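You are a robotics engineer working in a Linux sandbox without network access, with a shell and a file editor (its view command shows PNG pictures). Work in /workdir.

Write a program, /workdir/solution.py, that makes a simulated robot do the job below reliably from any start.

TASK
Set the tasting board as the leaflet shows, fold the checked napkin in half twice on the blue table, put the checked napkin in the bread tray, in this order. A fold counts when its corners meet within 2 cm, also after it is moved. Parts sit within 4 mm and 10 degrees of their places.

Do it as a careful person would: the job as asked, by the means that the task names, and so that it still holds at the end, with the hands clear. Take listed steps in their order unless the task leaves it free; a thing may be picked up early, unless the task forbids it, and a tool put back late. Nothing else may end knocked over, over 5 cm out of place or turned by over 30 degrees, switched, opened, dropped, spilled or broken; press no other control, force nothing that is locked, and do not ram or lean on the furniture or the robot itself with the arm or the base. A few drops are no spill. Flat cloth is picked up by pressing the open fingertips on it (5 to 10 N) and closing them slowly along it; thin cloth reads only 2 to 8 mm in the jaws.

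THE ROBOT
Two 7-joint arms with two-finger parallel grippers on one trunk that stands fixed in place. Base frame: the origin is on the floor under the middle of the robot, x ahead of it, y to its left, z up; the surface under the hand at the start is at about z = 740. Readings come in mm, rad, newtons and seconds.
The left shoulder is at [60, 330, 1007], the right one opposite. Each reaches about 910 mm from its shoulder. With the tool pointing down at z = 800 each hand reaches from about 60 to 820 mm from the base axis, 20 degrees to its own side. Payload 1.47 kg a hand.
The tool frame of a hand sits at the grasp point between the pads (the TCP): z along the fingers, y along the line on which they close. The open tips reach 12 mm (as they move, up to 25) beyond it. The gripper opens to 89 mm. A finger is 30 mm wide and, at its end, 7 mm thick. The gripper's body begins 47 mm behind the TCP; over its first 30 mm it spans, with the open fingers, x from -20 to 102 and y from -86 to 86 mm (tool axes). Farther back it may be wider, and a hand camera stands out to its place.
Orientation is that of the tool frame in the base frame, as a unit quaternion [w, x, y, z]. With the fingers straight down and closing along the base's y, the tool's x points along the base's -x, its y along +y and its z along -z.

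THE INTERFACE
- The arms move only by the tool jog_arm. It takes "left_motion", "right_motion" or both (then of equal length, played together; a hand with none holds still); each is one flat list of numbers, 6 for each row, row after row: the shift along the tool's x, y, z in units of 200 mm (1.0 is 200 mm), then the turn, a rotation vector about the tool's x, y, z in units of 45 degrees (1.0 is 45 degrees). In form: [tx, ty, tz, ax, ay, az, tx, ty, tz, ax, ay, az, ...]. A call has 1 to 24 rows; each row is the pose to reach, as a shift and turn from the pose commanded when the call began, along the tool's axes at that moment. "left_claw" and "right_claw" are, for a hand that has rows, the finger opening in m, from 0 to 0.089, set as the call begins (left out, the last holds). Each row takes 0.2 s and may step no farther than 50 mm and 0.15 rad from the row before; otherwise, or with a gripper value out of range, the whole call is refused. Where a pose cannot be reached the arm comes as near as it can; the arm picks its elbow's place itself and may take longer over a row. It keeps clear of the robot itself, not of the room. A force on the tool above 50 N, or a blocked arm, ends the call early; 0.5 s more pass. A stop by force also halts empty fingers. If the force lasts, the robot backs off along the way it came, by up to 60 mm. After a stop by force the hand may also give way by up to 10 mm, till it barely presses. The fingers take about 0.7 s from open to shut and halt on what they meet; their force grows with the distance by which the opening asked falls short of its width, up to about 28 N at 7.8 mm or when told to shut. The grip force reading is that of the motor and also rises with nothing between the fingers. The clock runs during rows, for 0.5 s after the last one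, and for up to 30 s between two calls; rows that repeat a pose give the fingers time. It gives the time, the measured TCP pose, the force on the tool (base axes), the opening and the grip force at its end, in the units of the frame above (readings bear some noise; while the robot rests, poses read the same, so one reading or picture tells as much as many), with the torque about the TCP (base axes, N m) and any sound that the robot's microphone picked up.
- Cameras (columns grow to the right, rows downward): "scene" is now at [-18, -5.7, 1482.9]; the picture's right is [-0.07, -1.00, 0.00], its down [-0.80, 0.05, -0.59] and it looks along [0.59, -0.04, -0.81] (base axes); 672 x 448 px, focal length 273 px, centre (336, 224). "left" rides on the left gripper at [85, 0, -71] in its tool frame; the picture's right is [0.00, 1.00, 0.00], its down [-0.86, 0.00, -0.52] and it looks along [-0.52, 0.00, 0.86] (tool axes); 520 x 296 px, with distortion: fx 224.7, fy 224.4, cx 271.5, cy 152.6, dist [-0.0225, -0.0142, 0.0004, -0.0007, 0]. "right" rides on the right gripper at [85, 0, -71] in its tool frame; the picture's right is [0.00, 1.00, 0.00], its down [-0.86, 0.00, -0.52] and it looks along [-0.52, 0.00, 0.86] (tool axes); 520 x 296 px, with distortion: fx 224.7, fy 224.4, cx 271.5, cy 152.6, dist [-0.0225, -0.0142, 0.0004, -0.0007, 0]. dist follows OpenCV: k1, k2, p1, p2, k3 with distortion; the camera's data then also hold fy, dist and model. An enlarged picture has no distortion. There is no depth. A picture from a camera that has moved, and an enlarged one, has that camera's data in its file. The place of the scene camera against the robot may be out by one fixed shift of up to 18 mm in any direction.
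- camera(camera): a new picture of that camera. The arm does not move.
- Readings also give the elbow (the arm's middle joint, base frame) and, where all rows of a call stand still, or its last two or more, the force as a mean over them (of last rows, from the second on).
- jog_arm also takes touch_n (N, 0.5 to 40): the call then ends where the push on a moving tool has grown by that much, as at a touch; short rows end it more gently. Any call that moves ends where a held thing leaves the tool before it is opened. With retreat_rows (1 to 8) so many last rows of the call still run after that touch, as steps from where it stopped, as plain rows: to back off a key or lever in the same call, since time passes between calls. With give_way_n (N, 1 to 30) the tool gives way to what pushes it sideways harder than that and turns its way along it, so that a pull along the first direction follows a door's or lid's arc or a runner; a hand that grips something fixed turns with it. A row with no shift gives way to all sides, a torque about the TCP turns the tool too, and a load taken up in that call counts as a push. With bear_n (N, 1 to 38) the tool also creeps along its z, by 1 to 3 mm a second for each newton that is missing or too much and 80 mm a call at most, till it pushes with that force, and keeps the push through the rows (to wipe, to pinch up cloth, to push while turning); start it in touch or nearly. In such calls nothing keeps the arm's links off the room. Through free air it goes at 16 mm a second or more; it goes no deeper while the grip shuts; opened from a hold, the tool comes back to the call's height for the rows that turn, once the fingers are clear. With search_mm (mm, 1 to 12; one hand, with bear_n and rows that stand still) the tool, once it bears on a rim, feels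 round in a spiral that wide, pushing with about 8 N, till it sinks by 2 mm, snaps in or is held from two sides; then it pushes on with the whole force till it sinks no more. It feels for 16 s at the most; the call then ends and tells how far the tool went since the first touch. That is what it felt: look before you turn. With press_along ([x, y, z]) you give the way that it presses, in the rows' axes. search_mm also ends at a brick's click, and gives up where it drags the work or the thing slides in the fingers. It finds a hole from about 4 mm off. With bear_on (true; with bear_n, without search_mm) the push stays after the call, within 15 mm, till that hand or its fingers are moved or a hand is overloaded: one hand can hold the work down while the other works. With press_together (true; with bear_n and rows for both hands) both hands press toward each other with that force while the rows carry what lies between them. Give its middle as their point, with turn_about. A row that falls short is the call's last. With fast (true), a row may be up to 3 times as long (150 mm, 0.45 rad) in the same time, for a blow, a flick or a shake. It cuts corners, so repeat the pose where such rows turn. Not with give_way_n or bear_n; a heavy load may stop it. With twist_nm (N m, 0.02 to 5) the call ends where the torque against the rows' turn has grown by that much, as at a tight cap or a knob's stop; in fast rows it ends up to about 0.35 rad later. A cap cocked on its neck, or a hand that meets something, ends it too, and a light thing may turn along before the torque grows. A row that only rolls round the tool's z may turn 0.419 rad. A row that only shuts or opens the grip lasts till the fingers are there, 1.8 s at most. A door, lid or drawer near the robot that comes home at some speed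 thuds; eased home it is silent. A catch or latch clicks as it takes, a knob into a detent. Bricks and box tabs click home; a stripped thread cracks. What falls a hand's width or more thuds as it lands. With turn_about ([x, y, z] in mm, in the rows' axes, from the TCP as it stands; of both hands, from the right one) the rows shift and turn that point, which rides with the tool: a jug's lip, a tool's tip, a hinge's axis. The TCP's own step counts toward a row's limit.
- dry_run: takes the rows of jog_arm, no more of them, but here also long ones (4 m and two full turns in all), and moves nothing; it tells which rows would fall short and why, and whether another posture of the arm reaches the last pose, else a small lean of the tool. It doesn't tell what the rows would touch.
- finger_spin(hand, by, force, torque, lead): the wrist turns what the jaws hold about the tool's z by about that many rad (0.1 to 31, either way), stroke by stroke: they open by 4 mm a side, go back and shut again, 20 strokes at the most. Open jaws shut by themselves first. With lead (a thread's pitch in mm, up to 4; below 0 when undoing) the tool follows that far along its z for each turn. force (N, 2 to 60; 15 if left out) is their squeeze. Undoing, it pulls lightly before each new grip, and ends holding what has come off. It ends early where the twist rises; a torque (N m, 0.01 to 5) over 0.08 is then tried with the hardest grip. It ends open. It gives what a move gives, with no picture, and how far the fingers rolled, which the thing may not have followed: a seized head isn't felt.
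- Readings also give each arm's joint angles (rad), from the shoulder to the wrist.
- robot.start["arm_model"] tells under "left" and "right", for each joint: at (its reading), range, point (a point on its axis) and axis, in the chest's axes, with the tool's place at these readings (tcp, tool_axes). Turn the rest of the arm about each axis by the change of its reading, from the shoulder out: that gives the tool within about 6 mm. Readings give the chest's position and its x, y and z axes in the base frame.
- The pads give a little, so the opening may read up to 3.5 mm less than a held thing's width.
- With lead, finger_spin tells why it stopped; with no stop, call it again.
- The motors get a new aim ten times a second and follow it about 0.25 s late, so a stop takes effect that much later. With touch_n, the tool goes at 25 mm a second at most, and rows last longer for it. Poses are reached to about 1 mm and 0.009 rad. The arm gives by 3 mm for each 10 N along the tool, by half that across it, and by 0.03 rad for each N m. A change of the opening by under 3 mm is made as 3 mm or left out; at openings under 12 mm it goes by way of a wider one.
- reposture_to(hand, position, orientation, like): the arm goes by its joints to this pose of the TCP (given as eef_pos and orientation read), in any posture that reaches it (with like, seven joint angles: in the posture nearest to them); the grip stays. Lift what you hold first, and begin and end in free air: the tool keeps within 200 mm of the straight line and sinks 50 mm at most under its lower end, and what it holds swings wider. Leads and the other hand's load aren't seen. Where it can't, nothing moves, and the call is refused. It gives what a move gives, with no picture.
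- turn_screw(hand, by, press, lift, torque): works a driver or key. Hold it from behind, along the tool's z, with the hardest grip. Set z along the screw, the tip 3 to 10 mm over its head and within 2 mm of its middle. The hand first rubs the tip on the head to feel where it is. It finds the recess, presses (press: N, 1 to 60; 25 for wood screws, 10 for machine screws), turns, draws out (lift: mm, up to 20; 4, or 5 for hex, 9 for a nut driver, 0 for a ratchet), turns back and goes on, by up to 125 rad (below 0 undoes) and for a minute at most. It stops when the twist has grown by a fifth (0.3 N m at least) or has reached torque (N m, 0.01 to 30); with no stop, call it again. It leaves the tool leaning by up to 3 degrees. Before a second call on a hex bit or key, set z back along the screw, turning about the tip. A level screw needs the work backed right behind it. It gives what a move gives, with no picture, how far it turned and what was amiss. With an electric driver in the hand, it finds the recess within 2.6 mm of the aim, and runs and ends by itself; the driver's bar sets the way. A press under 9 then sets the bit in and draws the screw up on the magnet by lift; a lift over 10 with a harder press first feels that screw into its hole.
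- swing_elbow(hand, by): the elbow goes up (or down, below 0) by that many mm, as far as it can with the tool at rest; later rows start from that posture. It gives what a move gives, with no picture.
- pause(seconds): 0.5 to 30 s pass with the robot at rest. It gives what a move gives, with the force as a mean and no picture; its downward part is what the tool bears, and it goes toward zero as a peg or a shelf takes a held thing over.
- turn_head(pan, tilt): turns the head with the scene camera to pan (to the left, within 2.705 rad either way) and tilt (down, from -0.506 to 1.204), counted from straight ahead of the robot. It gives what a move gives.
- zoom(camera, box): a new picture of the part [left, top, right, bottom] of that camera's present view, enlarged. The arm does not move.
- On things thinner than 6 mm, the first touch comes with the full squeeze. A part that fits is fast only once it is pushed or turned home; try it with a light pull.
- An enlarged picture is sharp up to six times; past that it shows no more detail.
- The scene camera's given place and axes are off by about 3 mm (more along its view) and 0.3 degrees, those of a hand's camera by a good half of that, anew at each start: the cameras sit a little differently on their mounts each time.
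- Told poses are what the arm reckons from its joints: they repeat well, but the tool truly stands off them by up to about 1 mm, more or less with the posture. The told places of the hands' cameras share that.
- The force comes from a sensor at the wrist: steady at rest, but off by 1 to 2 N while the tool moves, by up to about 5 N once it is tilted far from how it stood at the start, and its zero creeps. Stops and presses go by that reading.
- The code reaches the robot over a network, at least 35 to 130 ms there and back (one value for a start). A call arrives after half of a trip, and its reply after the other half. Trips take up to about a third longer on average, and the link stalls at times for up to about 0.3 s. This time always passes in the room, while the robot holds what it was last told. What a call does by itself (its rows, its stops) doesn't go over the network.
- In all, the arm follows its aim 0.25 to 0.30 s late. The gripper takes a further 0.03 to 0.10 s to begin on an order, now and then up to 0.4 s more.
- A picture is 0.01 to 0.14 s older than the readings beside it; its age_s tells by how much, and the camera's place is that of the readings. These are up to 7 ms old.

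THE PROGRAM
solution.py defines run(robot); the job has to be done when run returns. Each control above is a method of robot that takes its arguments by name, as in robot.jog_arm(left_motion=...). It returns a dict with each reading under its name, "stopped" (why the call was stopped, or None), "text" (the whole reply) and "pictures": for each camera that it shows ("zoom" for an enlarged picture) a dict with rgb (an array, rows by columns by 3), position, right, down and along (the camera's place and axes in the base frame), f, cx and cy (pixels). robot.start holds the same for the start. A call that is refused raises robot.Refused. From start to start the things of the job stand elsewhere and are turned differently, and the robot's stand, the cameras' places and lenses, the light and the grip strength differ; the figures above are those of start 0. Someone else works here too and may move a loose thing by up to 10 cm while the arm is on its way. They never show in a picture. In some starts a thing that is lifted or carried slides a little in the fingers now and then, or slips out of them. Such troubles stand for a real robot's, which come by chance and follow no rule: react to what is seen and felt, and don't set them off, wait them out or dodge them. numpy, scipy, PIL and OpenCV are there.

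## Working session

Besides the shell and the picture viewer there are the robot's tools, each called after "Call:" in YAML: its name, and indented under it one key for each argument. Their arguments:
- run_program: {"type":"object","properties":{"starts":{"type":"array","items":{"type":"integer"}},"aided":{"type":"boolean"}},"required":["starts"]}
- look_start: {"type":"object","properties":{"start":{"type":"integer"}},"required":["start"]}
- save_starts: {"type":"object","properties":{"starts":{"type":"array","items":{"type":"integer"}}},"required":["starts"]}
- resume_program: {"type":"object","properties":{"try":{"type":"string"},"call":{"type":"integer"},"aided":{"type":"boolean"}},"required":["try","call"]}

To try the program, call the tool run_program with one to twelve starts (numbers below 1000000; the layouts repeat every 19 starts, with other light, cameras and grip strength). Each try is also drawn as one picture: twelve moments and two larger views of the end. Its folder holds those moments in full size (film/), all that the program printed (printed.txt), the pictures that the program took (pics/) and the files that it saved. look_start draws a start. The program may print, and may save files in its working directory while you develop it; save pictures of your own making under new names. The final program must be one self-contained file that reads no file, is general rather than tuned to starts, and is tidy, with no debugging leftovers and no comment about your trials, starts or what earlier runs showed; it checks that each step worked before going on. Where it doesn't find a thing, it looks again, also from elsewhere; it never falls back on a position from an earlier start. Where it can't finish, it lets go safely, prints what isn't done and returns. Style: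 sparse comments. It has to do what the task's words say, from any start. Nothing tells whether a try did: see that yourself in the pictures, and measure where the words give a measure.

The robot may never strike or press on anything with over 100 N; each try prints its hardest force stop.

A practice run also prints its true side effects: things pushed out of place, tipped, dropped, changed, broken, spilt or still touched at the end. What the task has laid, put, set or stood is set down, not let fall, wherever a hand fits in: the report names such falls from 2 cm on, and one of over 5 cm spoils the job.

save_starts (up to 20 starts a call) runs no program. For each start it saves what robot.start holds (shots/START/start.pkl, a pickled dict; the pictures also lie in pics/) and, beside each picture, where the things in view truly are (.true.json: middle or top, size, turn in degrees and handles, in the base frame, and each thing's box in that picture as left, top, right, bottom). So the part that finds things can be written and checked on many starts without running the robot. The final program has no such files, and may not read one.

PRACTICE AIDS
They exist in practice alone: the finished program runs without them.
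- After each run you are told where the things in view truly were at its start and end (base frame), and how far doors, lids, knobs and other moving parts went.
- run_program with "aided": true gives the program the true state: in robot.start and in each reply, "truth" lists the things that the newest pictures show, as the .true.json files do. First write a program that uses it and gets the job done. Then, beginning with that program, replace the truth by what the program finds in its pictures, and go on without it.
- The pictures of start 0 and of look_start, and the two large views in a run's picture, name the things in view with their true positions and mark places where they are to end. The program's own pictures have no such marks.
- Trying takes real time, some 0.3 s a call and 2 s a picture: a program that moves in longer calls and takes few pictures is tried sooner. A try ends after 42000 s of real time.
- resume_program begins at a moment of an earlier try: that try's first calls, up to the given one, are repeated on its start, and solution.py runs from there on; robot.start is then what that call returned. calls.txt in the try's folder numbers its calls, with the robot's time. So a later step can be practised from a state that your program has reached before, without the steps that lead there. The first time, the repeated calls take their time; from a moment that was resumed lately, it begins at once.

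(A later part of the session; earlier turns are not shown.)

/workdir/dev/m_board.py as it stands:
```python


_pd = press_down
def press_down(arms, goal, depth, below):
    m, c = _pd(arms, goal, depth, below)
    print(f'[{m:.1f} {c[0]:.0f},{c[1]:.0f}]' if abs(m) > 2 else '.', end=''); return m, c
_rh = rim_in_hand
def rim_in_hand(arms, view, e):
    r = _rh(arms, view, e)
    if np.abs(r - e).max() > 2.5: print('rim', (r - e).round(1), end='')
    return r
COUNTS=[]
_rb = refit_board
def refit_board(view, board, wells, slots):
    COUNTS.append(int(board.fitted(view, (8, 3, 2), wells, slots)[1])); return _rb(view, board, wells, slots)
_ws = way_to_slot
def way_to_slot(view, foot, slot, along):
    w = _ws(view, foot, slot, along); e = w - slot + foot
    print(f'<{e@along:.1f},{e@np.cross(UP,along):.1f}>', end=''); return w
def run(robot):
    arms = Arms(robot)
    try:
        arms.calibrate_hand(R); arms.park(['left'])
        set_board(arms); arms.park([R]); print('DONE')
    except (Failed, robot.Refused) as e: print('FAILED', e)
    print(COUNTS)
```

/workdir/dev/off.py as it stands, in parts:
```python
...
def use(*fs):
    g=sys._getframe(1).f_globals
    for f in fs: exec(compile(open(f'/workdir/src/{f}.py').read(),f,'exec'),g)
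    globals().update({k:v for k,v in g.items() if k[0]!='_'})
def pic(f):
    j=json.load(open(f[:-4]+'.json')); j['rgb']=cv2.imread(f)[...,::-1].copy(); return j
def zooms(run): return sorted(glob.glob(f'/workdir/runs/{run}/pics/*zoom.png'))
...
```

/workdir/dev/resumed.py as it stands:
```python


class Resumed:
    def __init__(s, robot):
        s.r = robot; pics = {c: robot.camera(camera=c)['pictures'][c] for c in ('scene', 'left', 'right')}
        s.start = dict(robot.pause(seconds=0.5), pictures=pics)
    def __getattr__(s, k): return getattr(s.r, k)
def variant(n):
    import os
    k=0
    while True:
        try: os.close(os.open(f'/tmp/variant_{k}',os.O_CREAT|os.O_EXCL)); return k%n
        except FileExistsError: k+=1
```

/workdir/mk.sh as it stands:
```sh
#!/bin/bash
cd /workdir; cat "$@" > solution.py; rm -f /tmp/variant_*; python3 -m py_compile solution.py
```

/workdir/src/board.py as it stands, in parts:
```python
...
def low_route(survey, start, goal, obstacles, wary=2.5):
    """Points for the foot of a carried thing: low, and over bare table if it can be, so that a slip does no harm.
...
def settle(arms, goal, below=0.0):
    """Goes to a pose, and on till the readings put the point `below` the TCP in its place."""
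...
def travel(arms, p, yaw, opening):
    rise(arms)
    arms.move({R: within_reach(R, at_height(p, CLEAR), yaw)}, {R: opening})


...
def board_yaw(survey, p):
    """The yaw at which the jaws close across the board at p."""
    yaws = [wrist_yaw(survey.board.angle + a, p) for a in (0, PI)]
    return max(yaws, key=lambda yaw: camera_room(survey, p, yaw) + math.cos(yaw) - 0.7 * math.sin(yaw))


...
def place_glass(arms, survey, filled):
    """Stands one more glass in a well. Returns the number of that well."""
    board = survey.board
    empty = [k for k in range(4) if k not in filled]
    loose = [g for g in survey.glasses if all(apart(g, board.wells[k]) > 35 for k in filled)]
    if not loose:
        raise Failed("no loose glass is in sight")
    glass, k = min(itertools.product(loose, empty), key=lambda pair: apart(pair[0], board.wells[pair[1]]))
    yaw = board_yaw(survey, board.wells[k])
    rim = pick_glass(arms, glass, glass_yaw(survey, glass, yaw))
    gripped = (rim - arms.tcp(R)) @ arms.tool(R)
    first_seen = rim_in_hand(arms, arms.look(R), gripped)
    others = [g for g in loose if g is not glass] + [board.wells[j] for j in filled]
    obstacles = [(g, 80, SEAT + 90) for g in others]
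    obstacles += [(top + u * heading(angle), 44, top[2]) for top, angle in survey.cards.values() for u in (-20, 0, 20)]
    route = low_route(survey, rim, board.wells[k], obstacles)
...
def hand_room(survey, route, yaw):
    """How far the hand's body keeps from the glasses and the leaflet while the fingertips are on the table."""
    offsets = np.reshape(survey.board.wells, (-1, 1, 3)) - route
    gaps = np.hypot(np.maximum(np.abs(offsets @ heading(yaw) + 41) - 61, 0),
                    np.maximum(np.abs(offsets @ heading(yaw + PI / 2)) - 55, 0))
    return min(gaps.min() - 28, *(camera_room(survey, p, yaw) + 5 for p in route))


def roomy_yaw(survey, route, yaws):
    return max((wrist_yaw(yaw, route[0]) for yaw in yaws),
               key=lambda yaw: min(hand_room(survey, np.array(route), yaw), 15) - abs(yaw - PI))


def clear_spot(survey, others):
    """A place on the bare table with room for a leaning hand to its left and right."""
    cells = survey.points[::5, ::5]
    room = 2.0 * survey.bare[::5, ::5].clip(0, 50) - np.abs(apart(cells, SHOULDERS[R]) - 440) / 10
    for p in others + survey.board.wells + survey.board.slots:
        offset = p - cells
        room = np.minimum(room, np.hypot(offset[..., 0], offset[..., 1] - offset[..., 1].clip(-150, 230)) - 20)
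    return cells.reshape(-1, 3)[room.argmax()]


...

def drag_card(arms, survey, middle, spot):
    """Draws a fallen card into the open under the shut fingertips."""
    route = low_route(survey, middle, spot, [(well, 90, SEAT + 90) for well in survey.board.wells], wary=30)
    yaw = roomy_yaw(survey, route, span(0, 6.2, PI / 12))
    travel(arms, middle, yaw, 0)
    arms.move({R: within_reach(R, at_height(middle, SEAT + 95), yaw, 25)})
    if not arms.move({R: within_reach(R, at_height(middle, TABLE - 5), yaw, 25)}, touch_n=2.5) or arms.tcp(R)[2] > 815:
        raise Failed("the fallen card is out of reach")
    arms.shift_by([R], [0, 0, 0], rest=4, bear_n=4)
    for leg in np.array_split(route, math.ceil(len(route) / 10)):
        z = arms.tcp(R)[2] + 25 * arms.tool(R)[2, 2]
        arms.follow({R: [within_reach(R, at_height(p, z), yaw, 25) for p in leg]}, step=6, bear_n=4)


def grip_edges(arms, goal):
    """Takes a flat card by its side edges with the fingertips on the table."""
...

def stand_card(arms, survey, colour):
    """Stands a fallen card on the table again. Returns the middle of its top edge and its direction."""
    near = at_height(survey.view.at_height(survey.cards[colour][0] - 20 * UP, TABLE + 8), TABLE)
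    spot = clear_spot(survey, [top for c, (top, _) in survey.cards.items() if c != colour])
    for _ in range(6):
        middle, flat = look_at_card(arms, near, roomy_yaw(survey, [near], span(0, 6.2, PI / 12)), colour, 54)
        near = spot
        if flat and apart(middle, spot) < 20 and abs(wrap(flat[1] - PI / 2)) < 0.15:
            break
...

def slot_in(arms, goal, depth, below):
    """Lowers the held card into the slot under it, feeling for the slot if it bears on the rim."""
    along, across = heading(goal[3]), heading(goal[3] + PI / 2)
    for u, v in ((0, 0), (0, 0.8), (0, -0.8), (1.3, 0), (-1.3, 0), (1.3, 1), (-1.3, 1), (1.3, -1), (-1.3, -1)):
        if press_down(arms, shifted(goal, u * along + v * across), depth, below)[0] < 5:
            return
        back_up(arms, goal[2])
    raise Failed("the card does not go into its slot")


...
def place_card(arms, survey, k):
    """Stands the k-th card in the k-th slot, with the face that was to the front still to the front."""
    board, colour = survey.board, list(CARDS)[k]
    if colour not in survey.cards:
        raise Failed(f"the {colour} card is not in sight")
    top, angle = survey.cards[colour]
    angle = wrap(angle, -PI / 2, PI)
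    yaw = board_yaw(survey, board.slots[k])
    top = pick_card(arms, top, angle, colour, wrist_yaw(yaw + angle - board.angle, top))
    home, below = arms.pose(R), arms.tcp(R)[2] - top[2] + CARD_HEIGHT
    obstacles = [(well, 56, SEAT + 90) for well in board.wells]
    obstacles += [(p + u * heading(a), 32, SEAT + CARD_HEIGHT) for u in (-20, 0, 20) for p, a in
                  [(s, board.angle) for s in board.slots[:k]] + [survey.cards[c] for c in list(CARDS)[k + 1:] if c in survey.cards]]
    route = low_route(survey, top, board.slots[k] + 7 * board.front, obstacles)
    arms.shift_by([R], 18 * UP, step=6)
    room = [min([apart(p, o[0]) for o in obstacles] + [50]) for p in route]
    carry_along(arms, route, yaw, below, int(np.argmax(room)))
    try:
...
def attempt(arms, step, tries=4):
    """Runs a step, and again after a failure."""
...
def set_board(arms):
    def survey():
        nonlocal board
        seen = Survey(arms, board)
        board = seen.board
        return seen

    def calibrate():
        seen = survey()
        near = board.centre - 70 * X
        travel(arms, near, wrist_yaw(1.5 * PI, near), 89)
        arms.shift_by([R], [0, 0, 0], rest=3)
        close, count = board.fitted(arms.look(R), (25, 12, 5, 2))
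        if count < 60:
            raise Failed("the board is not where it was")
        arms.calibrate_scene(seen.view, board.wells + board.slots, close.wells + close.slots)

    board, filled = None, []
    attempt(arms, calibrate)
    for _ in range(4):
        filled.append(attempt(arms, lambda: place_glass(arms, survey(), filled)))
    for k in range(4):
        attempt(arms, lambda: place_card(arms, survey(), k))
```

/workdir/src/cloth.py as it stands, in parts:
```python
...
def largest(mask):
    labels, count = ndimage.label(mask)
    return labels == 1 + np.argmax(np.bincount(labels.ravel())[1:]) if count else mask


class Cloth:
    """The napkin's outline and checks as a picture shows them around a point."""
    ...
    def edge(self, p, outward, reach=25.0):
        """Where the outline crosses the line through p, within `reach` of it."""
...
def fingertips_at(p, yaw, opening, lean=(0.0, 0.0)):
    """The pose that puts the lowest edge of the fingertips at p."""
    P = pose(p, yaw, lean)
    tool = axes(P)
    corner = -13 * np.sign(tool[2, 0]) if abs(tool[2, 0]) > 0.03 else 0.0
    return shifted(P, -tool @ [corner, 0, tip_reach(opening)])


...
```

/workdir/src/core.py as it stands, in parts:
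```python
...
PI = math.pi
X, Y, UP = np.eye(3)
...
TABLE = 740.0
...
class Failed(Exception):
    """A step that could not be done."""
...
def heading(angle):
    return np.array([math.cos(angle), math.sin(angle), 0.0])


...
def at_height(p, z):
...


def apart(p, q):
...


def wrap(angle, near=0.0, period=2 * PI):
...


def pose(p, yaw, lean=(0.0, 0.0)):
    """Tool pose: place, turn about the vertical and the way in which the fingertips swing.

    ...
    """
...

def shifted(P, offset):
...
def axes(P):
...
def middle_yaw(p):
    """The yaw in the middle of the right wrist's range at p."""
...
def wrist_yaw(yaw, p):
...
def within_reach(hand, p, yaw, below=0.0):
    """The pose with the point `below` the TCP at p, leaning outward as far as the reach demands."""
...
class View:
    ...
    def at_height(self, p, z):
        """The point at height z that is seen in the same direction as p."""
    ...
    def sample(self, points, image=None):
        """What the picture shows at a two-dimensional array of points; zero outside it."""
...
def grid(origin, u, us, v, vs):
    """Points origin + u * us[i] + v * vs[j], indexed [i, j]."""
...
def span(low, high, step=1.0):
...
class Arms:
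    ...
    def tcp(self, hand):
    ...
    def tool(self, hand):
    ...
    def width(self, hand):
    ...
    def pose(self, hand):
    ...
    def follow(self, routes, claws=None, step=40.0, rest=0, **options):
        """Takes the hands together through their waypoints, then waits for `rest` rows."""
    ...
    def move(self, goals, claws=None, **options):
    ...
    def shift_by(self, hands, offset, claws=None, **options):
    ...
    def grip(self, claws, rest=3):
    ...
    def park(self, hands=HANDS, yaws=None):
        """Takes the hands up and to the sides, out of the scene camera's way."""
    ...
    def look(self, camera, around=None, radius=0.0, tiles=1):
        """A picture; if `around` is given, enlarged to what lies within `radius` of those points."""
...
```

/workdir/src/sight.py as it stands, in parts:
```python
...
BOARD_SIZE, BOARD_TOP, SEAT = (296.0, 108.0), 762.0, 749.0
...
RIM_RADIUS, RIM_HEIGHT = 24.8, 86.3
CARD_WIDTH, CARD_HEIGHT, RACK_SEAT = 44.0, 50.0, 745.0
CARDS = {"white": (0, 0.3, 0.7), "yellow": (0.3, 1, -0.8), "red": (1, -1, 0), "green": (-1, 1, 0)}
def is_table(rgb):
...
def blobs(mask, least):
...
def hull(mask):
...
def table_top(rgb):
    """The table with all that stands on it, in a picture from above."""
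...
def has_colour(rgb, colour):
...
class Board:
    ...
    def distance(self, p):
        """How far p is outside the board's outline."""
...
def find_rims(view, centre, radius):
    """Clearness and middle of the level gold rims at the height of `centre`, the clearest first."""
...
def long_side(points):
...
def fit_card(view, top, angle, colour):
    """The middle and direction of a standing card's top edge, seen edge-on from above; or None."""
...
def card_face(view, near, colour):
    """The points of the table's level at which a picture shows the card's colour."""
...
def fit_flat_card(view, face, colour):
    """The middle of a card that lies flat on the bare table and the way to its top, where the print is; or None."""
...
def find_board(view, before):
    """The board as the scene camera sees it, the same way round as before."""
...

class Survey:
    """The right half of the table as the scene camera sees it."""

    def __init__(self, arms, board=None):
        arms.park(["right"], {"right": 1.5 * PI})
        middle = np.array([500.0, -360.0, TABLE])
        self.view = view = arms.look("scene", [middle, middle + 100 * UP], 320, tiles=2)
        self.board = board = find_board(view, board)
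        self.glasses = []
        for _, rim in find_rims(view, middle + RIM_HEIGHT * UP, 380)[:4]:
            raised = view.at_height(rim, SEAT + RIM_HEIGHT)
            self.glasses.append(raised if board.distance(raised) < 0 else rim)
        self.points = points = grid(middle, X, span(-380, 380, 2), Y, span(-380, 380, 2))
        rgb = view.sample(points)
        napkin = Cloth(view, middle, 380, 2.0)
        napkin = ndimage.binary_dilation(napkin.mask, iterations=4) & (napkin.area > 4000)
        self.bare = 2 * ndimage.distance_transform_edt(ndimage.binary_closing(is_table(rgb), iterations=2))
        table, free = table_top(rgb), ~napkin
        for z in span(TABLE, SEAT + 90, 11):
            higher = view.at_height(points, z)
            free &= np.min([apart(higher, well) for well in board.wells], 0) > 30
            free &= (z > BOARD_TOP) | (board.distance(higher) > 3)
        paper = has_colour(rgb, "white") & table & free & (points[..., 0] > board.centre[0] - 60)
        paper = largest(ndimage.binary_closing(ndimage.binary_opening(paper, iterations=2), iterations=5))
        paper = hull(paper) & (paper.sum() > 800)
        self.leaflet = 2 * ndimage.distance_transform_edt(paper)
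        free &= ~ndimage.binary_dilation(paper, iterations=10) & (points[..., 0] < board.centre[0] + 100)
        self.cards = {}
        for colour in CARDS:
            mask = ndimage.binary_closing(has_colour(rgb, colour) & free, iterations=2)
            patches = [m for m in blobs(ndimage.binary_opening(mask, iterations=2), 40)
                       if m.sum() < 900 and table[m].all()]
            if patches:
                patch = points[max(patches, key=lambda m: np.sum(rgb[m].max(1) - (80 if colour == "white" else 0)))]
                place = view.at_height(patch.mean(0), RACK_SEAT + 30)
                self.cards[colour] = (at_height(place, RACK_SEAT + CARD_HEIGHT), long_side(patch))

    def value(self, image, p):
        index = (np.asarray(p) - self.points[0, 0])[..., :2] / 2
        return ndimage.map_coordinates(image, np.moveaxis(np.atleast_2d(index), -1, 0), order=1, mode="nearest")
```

View /workdir/pics/m.png

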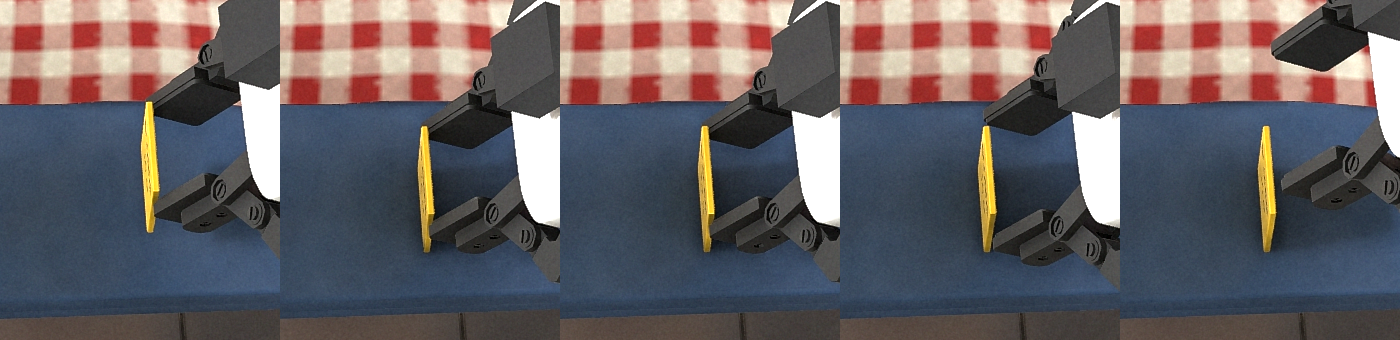

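```bash
cd /workdir
python3 - <<'E'
p='src/sight.py'; s=open(p).read()
i=s.index("class Survey:")
s=s[:i]+'''class Survey:
    """The right half of the table: the board, the glasses, the cards and the room between them."""

    def __init__(self, arms, board=None):
        arms.park(["right"], {"right": 1.5 * PI})
        self.middle = middle = np.array([500.0, -360.0, TABLE])
        self.view = view = arms.look("scene", [middle, middle + 100 * UP], 320, tiles=2)
        self.board = find_board(view, board)
        self.points = grid(middle, X, span(-380, 380, 2), Y, span(-380, 380, 2))
        rgb = view.sample(self.points)
        self.bare = 2 * ndimage.distance_transform_edt(ndimage.binary_closing(is_table(rgb), iterations=2))
        self.table = table_top(rgb)
        napkin = Cloth(view, middle, 380, 2.0)
        self.free = ~(ndimage.binary_dilation(napkin.mask, iterations=4) & (napkin.area > 4000))
        behind = self.points[..., 0] > self.board.centre[0] - 60
        paper = has_colour(rgb, "white") & self.table & self.free & behind & ~self.through_glasses(view)
        paper = largest(ndimage.binary_closing(ndimage.binary_opening(paper, iterations=2), iterations=5))
        paper = hull(paper) & (paper.sum() > 1200)
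        self.leaflet = 2 * ndimage.distance_transform_edt(paper)
        self.free &= ~ndimage.binary_dilation(paper, iterations=3)
        self.glasses, self.cards = [], {}
        self.add(view)

    def through_glasses(self, view):
        heights = span(SEAT, SEAT + 90, 10)
        return np.any([apart(view.at_height(self.points, z), well) < 31 for z in heights for well in self.board.wells], 0)

    def add(self, view):
        """Notes the glasses and cards in a picture that are not known yet."""
        for _, rim in find_rims(view, self.middle + RIM_HEIGHT * UP, 380):
            raised = view.at_height(rim, SEAT + RIM_HEIGHT)
            rim = raised if self.board.distance(raised) < 0 else rim
            if len(self.glasses) < 4 and all(apart(rim, g) > 40 for g in self.glasses):
                self.glasses.append(rim)
        rgb = view.sample(self.points)
        for colour in CARDS.keys() - self.cards.keys():
            mask = has_colour(rgb, colour) & self.free & ~(colour == "white" and self.through_glasses(view) or np.False_)
            mask = ndimage.binary_opening(ndimage.binary_closing(mask, iterations=2), iterations=2)
            patches = [m for m in blobs(mask, 60) if m.sum() < 900 and self.table[m].all()]
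            if patches:
                patch = self.points[max(patches, key=lambda m: np.sum(rgb[m].max(1) - 80 * (colour == "white")))]
                place = view.at_height(patch.mean(0), RACK_SEAT + 30)
                self.cards[colour] = (at_height(place, RACK_SEAT + CARD_HEIGHT), long_side(patch))

    def search(self, arms, found):
        """Goes over the table with the hand's camera till `found` holds."""
        for x, y in ((350, -560), (350, -400), (350, -240), (620, -240), (620, -400), (620, -560)):
            if found():
                return
            arms.move({"right": within_reach("right", np.array([x, y, 990.0]), 1.5 * PI)}, {"right": 89}, rest=2)
            self.add(arms.look("right"))
        if not found():
            raise Failed("a glass or card is not in sight")

    def value(self, image, p):
        index = (np.asarray(p) - self.points[0, 0])[..., :2] / 2
        return ndimage.map_coordinates(image, np.moveaxis(np.atleast_2d(index), -1, 0), order=1, mode="nearest")
'''
s=s.replace('''            mask = has_colour(rgb, colour) & self.free & ~(colour == "white" and self.through_glasses(view) or np.False_)
''','''            mask = has_colour(rgb, colour) & self.free
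            if colour == "white":
                mask &= ~self.through_glasses(view)
''')
open(p,'w').write(s)

p='src/board.py'; s=open(p).read()
s=s.replace('''    loose = [g for g in survey.glasses if all(apart(g, board.wells[k]) > 35 for k in filled)]
    if not loose:
        raise Failed("no loose glass is in sight")
    glass, k = min(itertools.product(loose, empty)''','''    survey.search(arms, lambda: survey.loose_glasses(filled))
    loose = survey.loose_glasses(filled)
    glass, k = min(itertools.product(loose, empty)''')
i=s.index("def clear_spot("); j=s.index("def drag_card(")
s=s[:i]+'''def clear_spot(survey, colour):
    """A place on the bare table with room for a leaning hand to its left and right."""
    cells, bare = survey.points[::5, ::5], survey.bare[::5, ::5]
    bare = np.where(apart(cells, survey.cards[colour][0]) < 60, np.maximum(bare, 30), bare)
    room = np.minimum(2 * bare, 80)
    for p in [top for c, (top, _) in survey.cards.items() if c != colour] + survey.board.wells + survey.board.slots:
        offset = p - cells
        room = np.minimum(room, np.hypot(offset[..., 0], offset[..., 1] - offset[..., 1].clip(-150, 230)) - 10)
    return cells.reshape(-1, 3)[np.argmax(room - apart(cells, [480, -300]) / 8)]


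def look_at_card(arms, survey, near, colour):
    """The middle of a fallen card as seen from above and, if it lies flat and free, its exact pose."""
    for _ in range(3):
        yaw = roomy_yaw(survey, [near], span(0, 6.2, PI / 12))
        travel(arms, near, yaw, 54)
        arms.move({R: within_reach(R, at_height(near + 40 * heading(yaw), 880), yaw)}, rest=1)
        view = arms.look(R, at_height(near, TABLE), 70)
        face = card_face(view, near, colour)
        if face is None:
            break
        if apart(face.mean(0), near) < 25:
            return face.mean(0), fit_flat_card(view, face, colour)
        near = face.mean(0)
    raise Failed(f"the {colour} card is not where it was")


'''+s[j:]
i=s.index("def stand_card("); j=s.index("def slot_in(")
s=s[:i]+'''def lay_card_ready(arms, survey, colour):
    """Brings a fallen card to a clear spot, flat and with its top to the left. Returns its pose."""
    near, spot = survey.cards[colour][0], clear_spot(survey, colour)
    for _ in range(6):
        middle, flat = look_at_card(arms, survey, near, colour)
        if flat and apart(middle, spot) < 15 and abs(wrap(flat[1] - PI / 2)) < 0.15:
            return flat
        yaw = flat and roomy_yaw(survey, [middle], [flat[1], flat[1] + PI])
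        if flat and hand_room(survey, middle[None], yaw) > 12:
            travel(arms, middle, yaw, 54)
            grip_edges(arms, fingertips_at(at_height(flat[0], TABLE), yaw, 54))
            height = arms.tcp(R)[2]
            route = survey.drag_route(middle, spot)
            arms.follow({R: [pose(at_height(p, height + 12), yaw) for p in route]}, step=15)
            arms.move({R: pose(arms.tcp(R), wrist_yaw(yaw + PI / 2 - flat[1], spot))})
            arms.shift_by([R], -14 * UP, touch_n=2.5)
            arms.grip({R: 54})
        else:
            drag_card(arms, survey, middle, spot)
        near = spot
    raise Failed(f"the {colour} card cannot be laid flat")


def stand_card(arms, middle, angle):
    """Takes a flat card with a leaning hand and tips it upright. Returns its top edge and direction."""
    up = heading(angle)
    goal = fingertips_at(at_height(middle, TABLE), angle, 54, -up[:2])
    travel(arms, middle, angle, 54)
    arms.move({R: shifted(goal, 130 * UP)})
    grip_edges(arms, goal)
    now, held = arms.pose(R), (middle - 1.5 * UP - arms.tcp(R)) @ arms.tool(R)
    turning = [shifted(now, np.r_[0, 0, 0, 0, a * up[:2]]) for a in np.linspace(0, PI / 2, 14)]
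    arms.follow({R: [pose(middle + 35 * UP - axes(P) @ held, P[3], P[4:]) for P in turning]}, step=15, rest=2)
    arms.shift_by([R], -20 * UP, touch_n=2, step=3)
    arms.shift_by([R], [0, 0, 0], rest=4, bear_n=2)
    arms.grip({R: 56})
    arms.shift_by([R], 70 * UP, step=15)
    return at_height(middle, TABLE + CARD_HEIGHT), angle - PI / 2


def find_standing_card(arms, top, angle, colour, yaw):
    """Centres the hand over a card. Returns its top edge and direction, or None if it does not stand there."""
    travel(arms, top, yaw, 22)
    for height in (870, 845, 845, 845):
        arms.move({R: within_reach(R, at_height(top, height), wrap(angle, yaw, PI))}, rest=1)
        view = arms.look(R, top, 40)
        face, found = card_face(view, top, colour), fit_card(view, top, angle, colour)
        if not found or face is not None and len(face) > 1100:
            return None
        if height < 870 and apart(found[0], top) < 1.5 and abs(found[1] - angle) < 0.03:
            return found
        top, angle = found
    return None


def pick_card(arms, survey, colour, turn):
    """Grips a card by its faces, standing it up first if it has fallen. Returns the middle of its top edge.

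    A card in the rack is taken with the hand turned by `turn` against it, so that its front stays in front.
    """
    top, angle = survey.cards[colour]
    in_rack = abs(wrap(angle, -PI / 2, PI) + PI / 2) < 0.4
    yaw = wrist_yaw(wrap(angle, -PI / 2, PI) + turn, top) if in_rack else wrap(angle, middle_yaw(top), PI)
    found = find_standing_card(arms, top, angle, colour, yaw)
    if not found:
        top, angle = stand_card(arms, *lay_card_ready(arms, survey, colour))
        found = find_standing_card(arms, top, angle, colour, wrap(angle, middle_yaw(top), PI))
    if found:
        top, yaw = found[0], wrap(found[1], arms.pose(R)[3], PI)
        settle(arms, within_reach(R, top + 36 * UP, yaw))
        if not arms.move({R: within_reach(R, top + 8 * UP, yaw)}, touch_n=4):
            arms.grip({R: 0})
            if 1.2 < arms.width(R) < 5:
                return top
        arms.grip({R: 22})
    raise Failed(f"the {colour} card is not where it was")


'''+s[j:]
s=s.replace('''    route = low_route(survey, middle, spot, [(well, 90, SEAT + 90) for well in survey.board.wells], wary=30)
''','''    route = route_on_table(survey, middle, spot)
''').replace("route = survey.drag_route(middle, spot)","route = route_on_table(survey, middle, spot)")
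s=s.replace('''def drag_card(''','''def route_on_table(survey, start, goal):
    return low_route(survey, start, goal, [(well, 90, SEAT + 90) for well in survey.board.wells], wary=30)


def drag_card(''')
i=s.index('    if colour not in survey.cards:\n        raise Failed(f"the {colour} card is not in sight")'); j=s.index("    home, below = arms.pose(R)")
s=s[:i]+'''    survey.search(arms, lambda: colour in survey.cards)
    yaw = board_yaw(survey, board.slots[k])
    top = pick_card(arms, survey, colour, yaw - board.angle)
'''+s[j:]
s=s.replace("attempt(arms, lambda: place_card(arms, survey(), k))","attempt(arms, lambda: place_card(arms, survey(), k), 5)")
open(p,'w').write(s)
p='src/sight.py'; s=open(p).read()
s=s.replace('''    def search(self''','''    def loose_glasses(self, filled):
        return [g for g in self.glasses if all(apart(g, self.board.wells[k]) > 35 for k in filled)]

    def search(self''')
open(p,'w').write(s)
E
sed -i 's/ims+=\[rgb\*1.5.*/ims+=[rgb*1.5,np.dstack([S.free,S.table,S.leaflet>0])*255]/' dev/t5.py
python3 dev/t5.py 059_start6 060_start13 060_start0 | cut -c1-200 | sed 's/coarse.*fit//; s/flip [0-9]*//'
```

```text
059_start6 shift [5. 7. 1.]
  009  [ 0. -0.] 0 n 300  g 4 [('g', [320, -391]), ('y', [319, -323]), ('w', [320, -457]), ('r', [319, -523])]
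  020  [ 0. -0.] 0 n 293  g 4 [('g', [320, -392]), ('y', [319, -324]), ('w', [320, -458]), ('r', [319, -523])]
  051  [-0.  0.] 0 n 293  g 4 [('g', [320, -392]), ('y', [319, -324]), ('w', [320, -458]), ('r', [319, -523])]
  077  [0. 0.] 0 n 287  g 4 [('g', [320, -391]), ('y', [319, -324]), ('w', [320, -458]), ('r', [319, -523])]
  096  [-0.  0.] 0 n 292  g 4 [('g', [320, -391]), ('y', [319, -324]), ('w', [320, -458]), ('r', [319, -523])]
  126  [0. 0.] 0 n 255  g 4 [('g', [320, -391]), ('y', [319, -324]), ('w', [320, -457]), ('r', [319, -523])]
  158  [0. 0.] 0 n 252  g 4 [('g', [320, -391]), ('y', [319, -324]), ('w', [320, -457]), ('r', [319, -523])]
  191  [0. 0.] 0 n 250  g 4 [('g', [320, -391]), ('y', [319, -324]), ('w', [320, -457]), ('r', [319, -523])]
  206  [0. 0.] 0 n 243  g 4 [('g', [320, -391]), ('y', [319, -323]), ('w', [320, -457]), ('r', [319, -523])]
  254  [0. 0.] 0 n 204  g 4 [('g', [320, -391]), ('y', [319, -323]), ('w', [420, -593]), ('r', [319, -523])]
  272  [0. 0.] 0 n 211  g 4 [('g', [320, -391]), ('y', [319, -324]), ('w', [419, -593]), ('r', [319, -523])]
060_start13 shift [-5.  5.  1.]
  008  [ 0. -0.] 1 n 168  g 4 [('g', [415, -240]), ('y', [417, -179]), ('w', [416, -307]), ('r', [416, -374])]
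  018  [-0. -0.] 1 n 172  g 4 [('g', [415, -240]), ('y', [417, -179]), ('w', [416, -308]), ('r', [415, -374])]
  052  [-0. -1.] 1 n 163  g 4 [('g', [415, -240]), ('y', [417, -180]), ('w', [416, -308]), ('r', [415, -374])]
  085  [-0. -1.] 1 n 131  g 4 [('g', [415, -241]), ('y', [417, -180]), ('w', [416, -308]), ('r', [415, -374])]
  118  [-0. -1.] 1 n 116  g 4 [('g', [415, -240]), ('y', [416, -180]), ('w', [416, -308]), ('r', [415, -374])]
  154  [-0.  0.] 1 n 105  g 4 [('g', [415, -240]), ('y', [414, -173]), ('w', [416, -308]), ('r', [415, -374])]
  217  [-0.  1.] 0 n 104  g 4 [('g', [415, -241]), ('y', [414, -173]), ('r', [415, -374])]
  245  [-0.  0.] 0 n 85  g 4 [('g', [415, -240]), ('r', [415, -374])]
060_start0 shift [-1. -7. -2.]
  009  [ 0. -0.] -1 n 323  g 4 [('g', [370, -341]), ('y', [369, -275]), ('w', [369, -411]), ('r', [371, -482])]
  020  [ 0. -0.] -1 n 305  g 4 [('g', [369, -342]), ('y', [369, -275]), ('w', [369, -411]), ('r', [371, -481])]
  033  [ 0. -0.] -1 n 314  g 4 [('g', [370, -341]), ('y', [369, -275]), ('w', [348, -420]), ('r', [372, -483])]
  065  [ 0. -0.] -1 n 303  g 4 [('g', [370, -341]), ('y', [369, -274]), ('w', [369, -412]), ('r', [371, -482])]
  098  [ 0. -0.] -1 n 285  g 4 [('g', [370, -341]), ('y', [369, -274]), ('w', [370, -411]), ('r', [371, -482])]
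  131  [ 0. -0.] -1 n 273  g 4 [('g', [370, -341]), ('y', [369, -275]), ('w', [370, -412]), ('r', [370, -480])]
  166  [ 0. -0.] -1 n 270  g 4 [('g', [370, -341]), ('y', [369, -274]), ('w', [369, -409]), ('r', [368, -475])]
  276  [ 0. -0.] -1 n 266  g 4 [('g', [370, -341]), ('y', [369, -274]), ('w', [370, -409]), ('r', [368, -475])]
  314  [ 2. -0.] -1 n 232  g 4 [('g', [370, -341]), ('y', [369, -274]), ('w', [593, -320]), ('r', [368, -475])]
  355  [3. 0.] -1 n 174  g 4 [('g', [369, -342]), ('y', [613, -389]), ('w', [596, -320]), ('r', [368, -475])]
  464  [3. 0.] -1 n 175  g 4 [('g', [369, -341]), ('y', [613, -389]), ('w', [596, -319]), ('r', [368, -475])]
  570  [3. 0.] -1 n 161  g 4 [('g', [370, -342]), ('y', [613, -389]), ('w', [596, -319]), ('r', [368, -476])]
  676  [3. 0.] -1 n 149  g 4 [('g', [370, -341]), ('y', [613, -389]), ('w', [596, -319]), ('r', [368, -475])]
```

```bash
cd /workdir && python3 - <<'E'
p='/workdir/dev/m_board.py'; s=open(p).read()
i=s.index("COUNTS=[]"); j=s.index("def run(")
s=s[:i]+'''COUNTS=[]
_rb = refit_board
def refit_board(arms, view, board, wells, slots):
    r=_rb(arms, view, board, wells, slots)
    if r is None: print('nofit', end=' ')
    return r
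_ff=fit_flat_card
def fit_flat_card(v,f,c):
    r=_ff(v,f,c); print('face',f.mean(0)[:2].round(),len(f),r and round(math.degrees(r[1]))); return r
_se=Survey.search
def search(self,arms,found):
    if not found(): print('SEARCH',end=' ')
    return _se(self,arms,found)
Survey.search=search
'''+s[j:].replace("    print(COUNTS)\n","")
open(p,'w').write(s)
E
./mk.sh src/core.py src/cloth.py src/sight.py src/board.py dev/m_board.py
```

```text
(no output)
```

Call:
run_program:
  starts: [0,13,9,12]

```text
start 0: the program ran to its end; ended at 534 s after 425 calls; force stops 0; side effects: none; picture: runs/063_start0/film.png
truly, at the start (base frame, mm): beer tasting board middle [652.0, -414.0, 751.0], turned -76.0 degrees; tasting glass middle [509.0, -237.0, 784.0], turned 14.0 degrees; wheat beer card middle [370.0, -408.0, 770.0], turned -90.0 degrees; tasting glass middle [485.0, -345.0, 784.0], turned -122.0 degrees; pale beer card middle [370.0, -275.0, 770.0], turned -90.0 degrees; tasting glass middle [328.0, -417.0, 784.0], turned -3.0 degrees; amber beer card middle [370.0, -474.0, 770.0], turned -90.0 degrees; tasting glass middle [508.0, -478.0, 784.0], turned 24.0 degrees; hoppy beer card middle [370.0, -342.0, 770.0], turned -90.0 degrees; checked napkin middle [516.0, 5.0, 740.0], its own corners [[325.0, 186.0, 741.0], [338.0, -176.0, 741.0], [698.0, -170.0, 741.0], [685.0, 193.0, 741.0]], 100% lying open; blue table top [645.0, -30.0, 740.0], turned -90.0 degrees; bread tray top [602.0, 366.0, 745.0], turned -98.0 degrees; leaflet middle [867.0, -378.0, 873.0], turned -86.0 degrees
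truly, at the end (base frame, mm): beer tasting board middle [654.0, -414.0, 751.0], turned -77.0 degrees; tasting glass middle [663.0, -376.0, 793.0], turned 10.0 degrees; wheat beer card middle [591.0, -317.0, 774.0], turned 103.0 degrees; tasting glass middle [646.0, -306.0, 793.0], turned -123.0 degrees; pale beer card middle [607.0, -387.0, 774.0], turned -77.0 degrees; tasting glass middle [694.0, -515.0, 793.0], turned 87.0 degrees; amber beer card middle [624.0, -459.0, 774.0], turned -77.0 degrees; tasting glass middle [678.0, -446.0, 793.0], turned 23.0 degrees; hoppy beer card middle [640.0, -529.0, 774.0], turned -77.0 degrees; checked napkin middle [516.0, 5.0, 740.0], its own corners [[325.0, 186.0, 741.0], [338.0, -176.0, 741.0], [698.0, -170.0, 741.0], [685.0, 193.0, 741.0]], 100% lying open; blue table top [645.0, -30.0, 740.0], turned -90.0 degrees; bread tray top [602.0, 366.0, 745.0], turned -98.0 degrees; domed lid middle [530.0, 835.0, 748.0], turned -90.0 degrees
the glass is not where it was; trying again
....an arm was stopped: stopped in row 11 (right hand): the held thing left the tool; the commanded pose is now the measured one; trying again
face [ 469. -407.] 2176 17
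face [ 478. -300.] 2192 90
....[7.9 1,-26][10.3 4,22][12.0 15,-22][10.8 -37,-1].[9.0 2,-12][9.3 -2,24][11.6 5,-20][8.9 -12,26][11.5 4,3][11.4 13,-3][11.6 -2,-14][11.4 33,-35].DONE

start 13: the program ran to its end; ended at 371 s after 280 calls; force stops 0; side effects: none; picture: runs/063_start13/film.png
truly, at the start (base frame, mm): beer tasting board middle [720.0, -357.0, 751.0], turned 90.0 degrees; tasting glass middle [601.0, -241.0, 784.0], turned 94.0 degrees; wheat beer card middle [420.0, -308.0, 770.0], turned -90.0 degrees; tasting glass middle [556.0, -419.0, 784.0], turned 150.0 degrees; pale beer card middle [420.0, -175.0, 770.0], turned -90.0 degrees; tasting glass middle [369.0, -139.0, 784.0], turned 109.0 degrees; amber beer card middle [420.0, -374.0, 770.0], turned -90.0 degrees; tasting glass middle [541.0, -335.0, 784.0], turned 166.0 degrees; hoppy beer card middle [420.0, -242.0, 770.0], turned -90.0 degrees; checked napkin middle [585.0, 50.0, 740.0], its own corners [[402.0, 240.0, 741.0], [399.0, -123.0, 741.0], [759.0, -133.0, 741.0], [762.0, 230.0, 741.0]], 100% lying open; blue table top [695.0, 70.0, 740.0], turned -90.0 degrees; bread tray top [612.0, 435.0, 745.0], turned -103.0 degrees
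truly, at the end (base frame, mm): beer tasting board middle [719.0, -357.0, 751.0], turned 90.0 degrees; tasting glass middle [703.0, -250.0, 793.0], turned 94.0 degrees; wheat beer card middle [757.0, -464.0, 774.0], turned 90.0 degrees; tasting glass middle [703.0, -392.0, 793.0], turned 150.0 degrees; pale beer card middle [420.0, -175.0, 770.0], turned -90.0 degrees; tasting glass middle [701.0, -465.0, 793.0], turned 99.0 degrees; amber beer card middle [420.0, -374.0, 770.0], turned -90.0 degrees; tasting glass middle [703.0, -322.0, 793.0], turned 165.0 degrees; hoppy beer card middle [420.0, -242.0, 770.0], turned -90.0 degrees; checked napkin middle [585.0, 50.0, 740.0], its own corners [[402.0, 240.0, 741.0], [399.0, -123.0, 741.0], [759.0, -133.0, 741.0], [762.0, 230.0, 741.0]], 100% lying open; blue table top [695.0, 70.0, 740.0], turned -90.0 degrees; bread tray top [612.0, 435.0, 745.0], turned -103.0 degrees; leaflet middle [901.0, -295.0, 873.0], turned -87.0 degrees; bread tray middle [612.0, 435.0, 755.0], turned -103.0 degrees
....an arm was stopped: stopped in row 17 (right hand): the held thing left the tool; the commanded pose is now the measured one; trying again
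face [ 460. -334.] 2165 356
face [ 509. -282.] 2167 90
.[2.9 68,-86]the white card does not stand in its slot; trying again
it found no way there; nothing moved; trying again
SEARCH a glass or card is not in sight; trying again
SEARCH a glass or card is not in sight; giving up
FAILED a glass or card is not in sight

start 9: the program ran to its end; ended at 765 s after 558 calls; force stops 1, the hardest at 63 N; side effects: none; picture: runs/063_start9/film.png
truly, at the start (base frame, mm): beer tasting board middle [585.0, -340.0, 751.0], turned 85.0 degrees; tasting glass middle [462.0, -175.0, 784.0], turned 168.0 degrees; wheat beer card middle [270.0, -308.0, 770.0], turned -90.0 degrees; tasting glass middle [337.0, -490.0, 784.0], turned -4.0 degrees; pale beer card middle [270.0, -176.0, 770.0], turned -90.0 degrees; tasting glass middle [335.0, -360.0, 784.0], turned 42.0 degrees; amber beer card middle [270.0, -374.0, 770.0], turned -90.0 degrees; tasting glass middle [440.0, -444.0, 784.0], turned 89.0 degrees; hoppy beer card middle [270.0, -242.0, 770.0], turned -90.0 degrees; checked napkin middle [441.0, 81.0, 740.0], its own corners [[286.0, 294.0, 741.0], [233.0, -65.0, 741.0], [588.0, -124.0, 741.0], [641.0, 235.0, 741.0]], 100% lying open; blue table top [545.0, 70.0, 740.0], turned -90.0 degrees; bread tray top [476.0, 452.0, 745.0], turned -82.0 degrees; leaflet middle [770.0, -222.0, 873.0], turned -89.0 degrees
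truly, at the end (base frame, mm): beer tasting board middle [585.0, -340.0, 751.0], turned 85.0 degrees; tasting glass middle [579.0, -230.0, 793.0], turned 167.0 degrees; wheat beer card middle [616.0, -451.0, 774.0], turned 85.0 degrees; tasting glass middle [572.0, -302.0, 793.0], turned -3.0 degrees; pale beer card middle [622.0, -378.0, 780.0], turned -95.0 degrees; tasting glass middle [566.0, -373.0, 793.0], turned 42.0 degrees; amber beer card middle [629.0, -308.0, 774.0], turned 84.0 degrees; tasting glass middle [558.0, -445.0, 793.0], turned 89.0 degrees; hoppy beer card middle [636.0, -236.0, 774.0], turned 85.0 degrees; checked napkin middle [441.0, 81.0, 740.0], its own corners [[286.0, 294.0, 741.0], [233.0, -65.0, 741.0], [588.0, -124.0, 741.0], [641.0, 235.0, 741.0]], 100% lying open; blue table top [545.0, 70.0, 740.0], turned -90.0 degrees; bread tray top [476.0, 452.0, 745.0], turned -82.0 degrees; bread tray middle [476.0, 452.0, 755.0], turned -82.0 degrees; leaflet middle [770.0, -222.0, 873.0], turned -89.0 degrees
....an arm was stopped: stopped in row 17 (right hand): the held thing left the tool; the commanded pose is now the measured one; trying again
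face [ 304. -328.] 2326 None
the white card is not where it was; trying again
face [ 305. -305.] 2312 None
the white card is not where it was; trying again
face [ 307. -306.] 2251 None
the white card is not where it was; trying again
face [ 311. -305.] 2151 13
face [ 471. -300.] 2182 90
..an arm was stopped: stopped in row 6 (right hand): the force on the tool passed its limit at 63 N (the readings are from after the stop); the commanded pose is now the measured one; trying again
....SEARCH the green card is not where it was; trying again
SEARCH the green card is not where it was; trying again
SEARCH an arm was stopped: stopped in row 17 (right hand): the held thing left the tool; the commanded pose is now the measured one; trying again
..the green card does not stand in its slot; trying again
SEARCH a glass or card is not in sight; giving up
FAILED a glass or card is not in sight

start 12: the program ran to its end; ended at 448 s after 332 calls; force stops 1, the hardest at 50 N; side effects: none; picture: runs/063_start12/film.png
truly, at the start (base frame, mm): beer tasting board middle [602.0, -334.0, 751.0], turned 88.0 degrees; tasting glass middle [427.0, -155.0, 784.0], turned 2.0 degrees; wheat beer card middle [320.0, -308.0, 770.0], turned -90.0 degrees; tasting glass middle [471.0, -327.0, 784.0], turned 115.0 degrees; pale beer card middle [320.0, -176.0, 770.0], turned -90.0 degrees; tasting glass middle [422.0, -235.0, 784.0], turned -71.0 degrees; amber beer card middle [320.0, -374.0, 770.0], turned -90.0 degrees; tasting glass middle [437.0, -491.0, 784.0], turned 147.0 degrees; hoppy beer card middle [320.0, -242.0, 770.0], turned -90.0 degrees; checked napkin middle [449.0, 94.0, 740.0], its own corners [[266.0, 283.0, 741.0], [263.0, -79.0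, 741.0], [623.0, -89.0, 741.0], [626.0, 274.0, 741.0]], 100% lying open; blue table top [595.0, 70.0, 740.0], turned -90.0 degrees; bread tray top [488.0, 428.0, 745.0], turned -92.0 degrees
truly, at the end (base frame, mm): beer tasting board middle [602.0, -334.0, 751.0], turned 88.0 degrees; tasting glass middle [584.0, -369.0, 793.0], turned 2.0 degrees; wheat beer card middle [638.0, -443.0, 774.0], turned 88.0 degrees; tasting glass middle [586.0, -297.0, 793.0], turned 115.0 degrees; pale beer card middle [641.0, -372.0, 774.0], turned 88.0 degrees; tasting glass middle [590.0, -225.0, 793.0], turned -71.0 degrees; amber beer card middle [643.0, -300.0, 774.0], turned 88.0 degrees; tasting glass middle [581.0, -440.0, 793.0], turned 148.0 degrees; hoppy beer card middle [320.0, -242.0, 770.0], turned -90.0 degrees; checked napkin middle [449.0, 94.0, 740.0], its own corners [[266.0, 283.0, 741.0], [263.0, -79.0, 741.0], [623.0, -89.0, 741.0], [626.0, 274.0, 741.0]], 100% lying open; blue table top [595.0, 70.0, 740.0], turned -90.0 degrees; bread tray top [488.0, 428.0, 745.0], turned -92.0 degrees; leaflet middle [810.0, -239.0, 873.0], turned -92.0 degrees; bread tray middle [488.0, 428.0, 755.0], turned -92.0 degrees
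....[3.4 1,-31][11.7 5,20][11.8 0,3].[5.9 -1,-19].an arm was stopped: stopped in row 16 (right hand): the held thing left the tool; the commanded pose is now the measured one; trying again
[-5.0 1,18][2.8 -6,12]an arm was stopped: stopped in row 2 (right hand): the force on the tool passed its limit at 50 N (the readings are from after the stop); the commanded pose is now the measured one; trying again
the red card is not where it was; trying again
the red card is not where it was; trying again
the red card is not where it was; giving up
FAILED the red card is not where it was
```

```bash
cd /workdir
python3 - <<'E'
import sys; sys.path.insert(0,'dev')
from off import *
use('core','cloth','sight')
def lst(run,lo=0): return [(f[-12:-9],int(pic(f)['position'][2])) for f in zooms(run) if pic(f)['position'][2]<1400 and int(f[-12:-9])>lo]
print(lst('063_start13',200)); print(lst('063_start9',330)); print(lst('063_start12',240))
E
```

```text
[('217', 950), ('237', 939), ('239', 915), ('260', 888), ('271', 923)]
[('338', 889), ('349', 918), ('360', 939), ('362', 915), ('386', 939), ('388', 914), ('409', 888), ('420', 917), ('431', 940), ('433', 914), ('454', 889), ('465', 918), ('482', 940), ('487', 949), ('507', 940), ('511', 949), ('532', 939), ('534', 915), ('555', 940), ('557', 914), ('577', 889), ('587', 917)]
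[('243', 896), ('253', 925), ('265', 940), ('267', 915), ('290', 939), ('292', 915), ('312', 884), ('333', 940), ('337', 949), ('350', 939), ('354', 949), ('367', 939), ('371', 950)]
```

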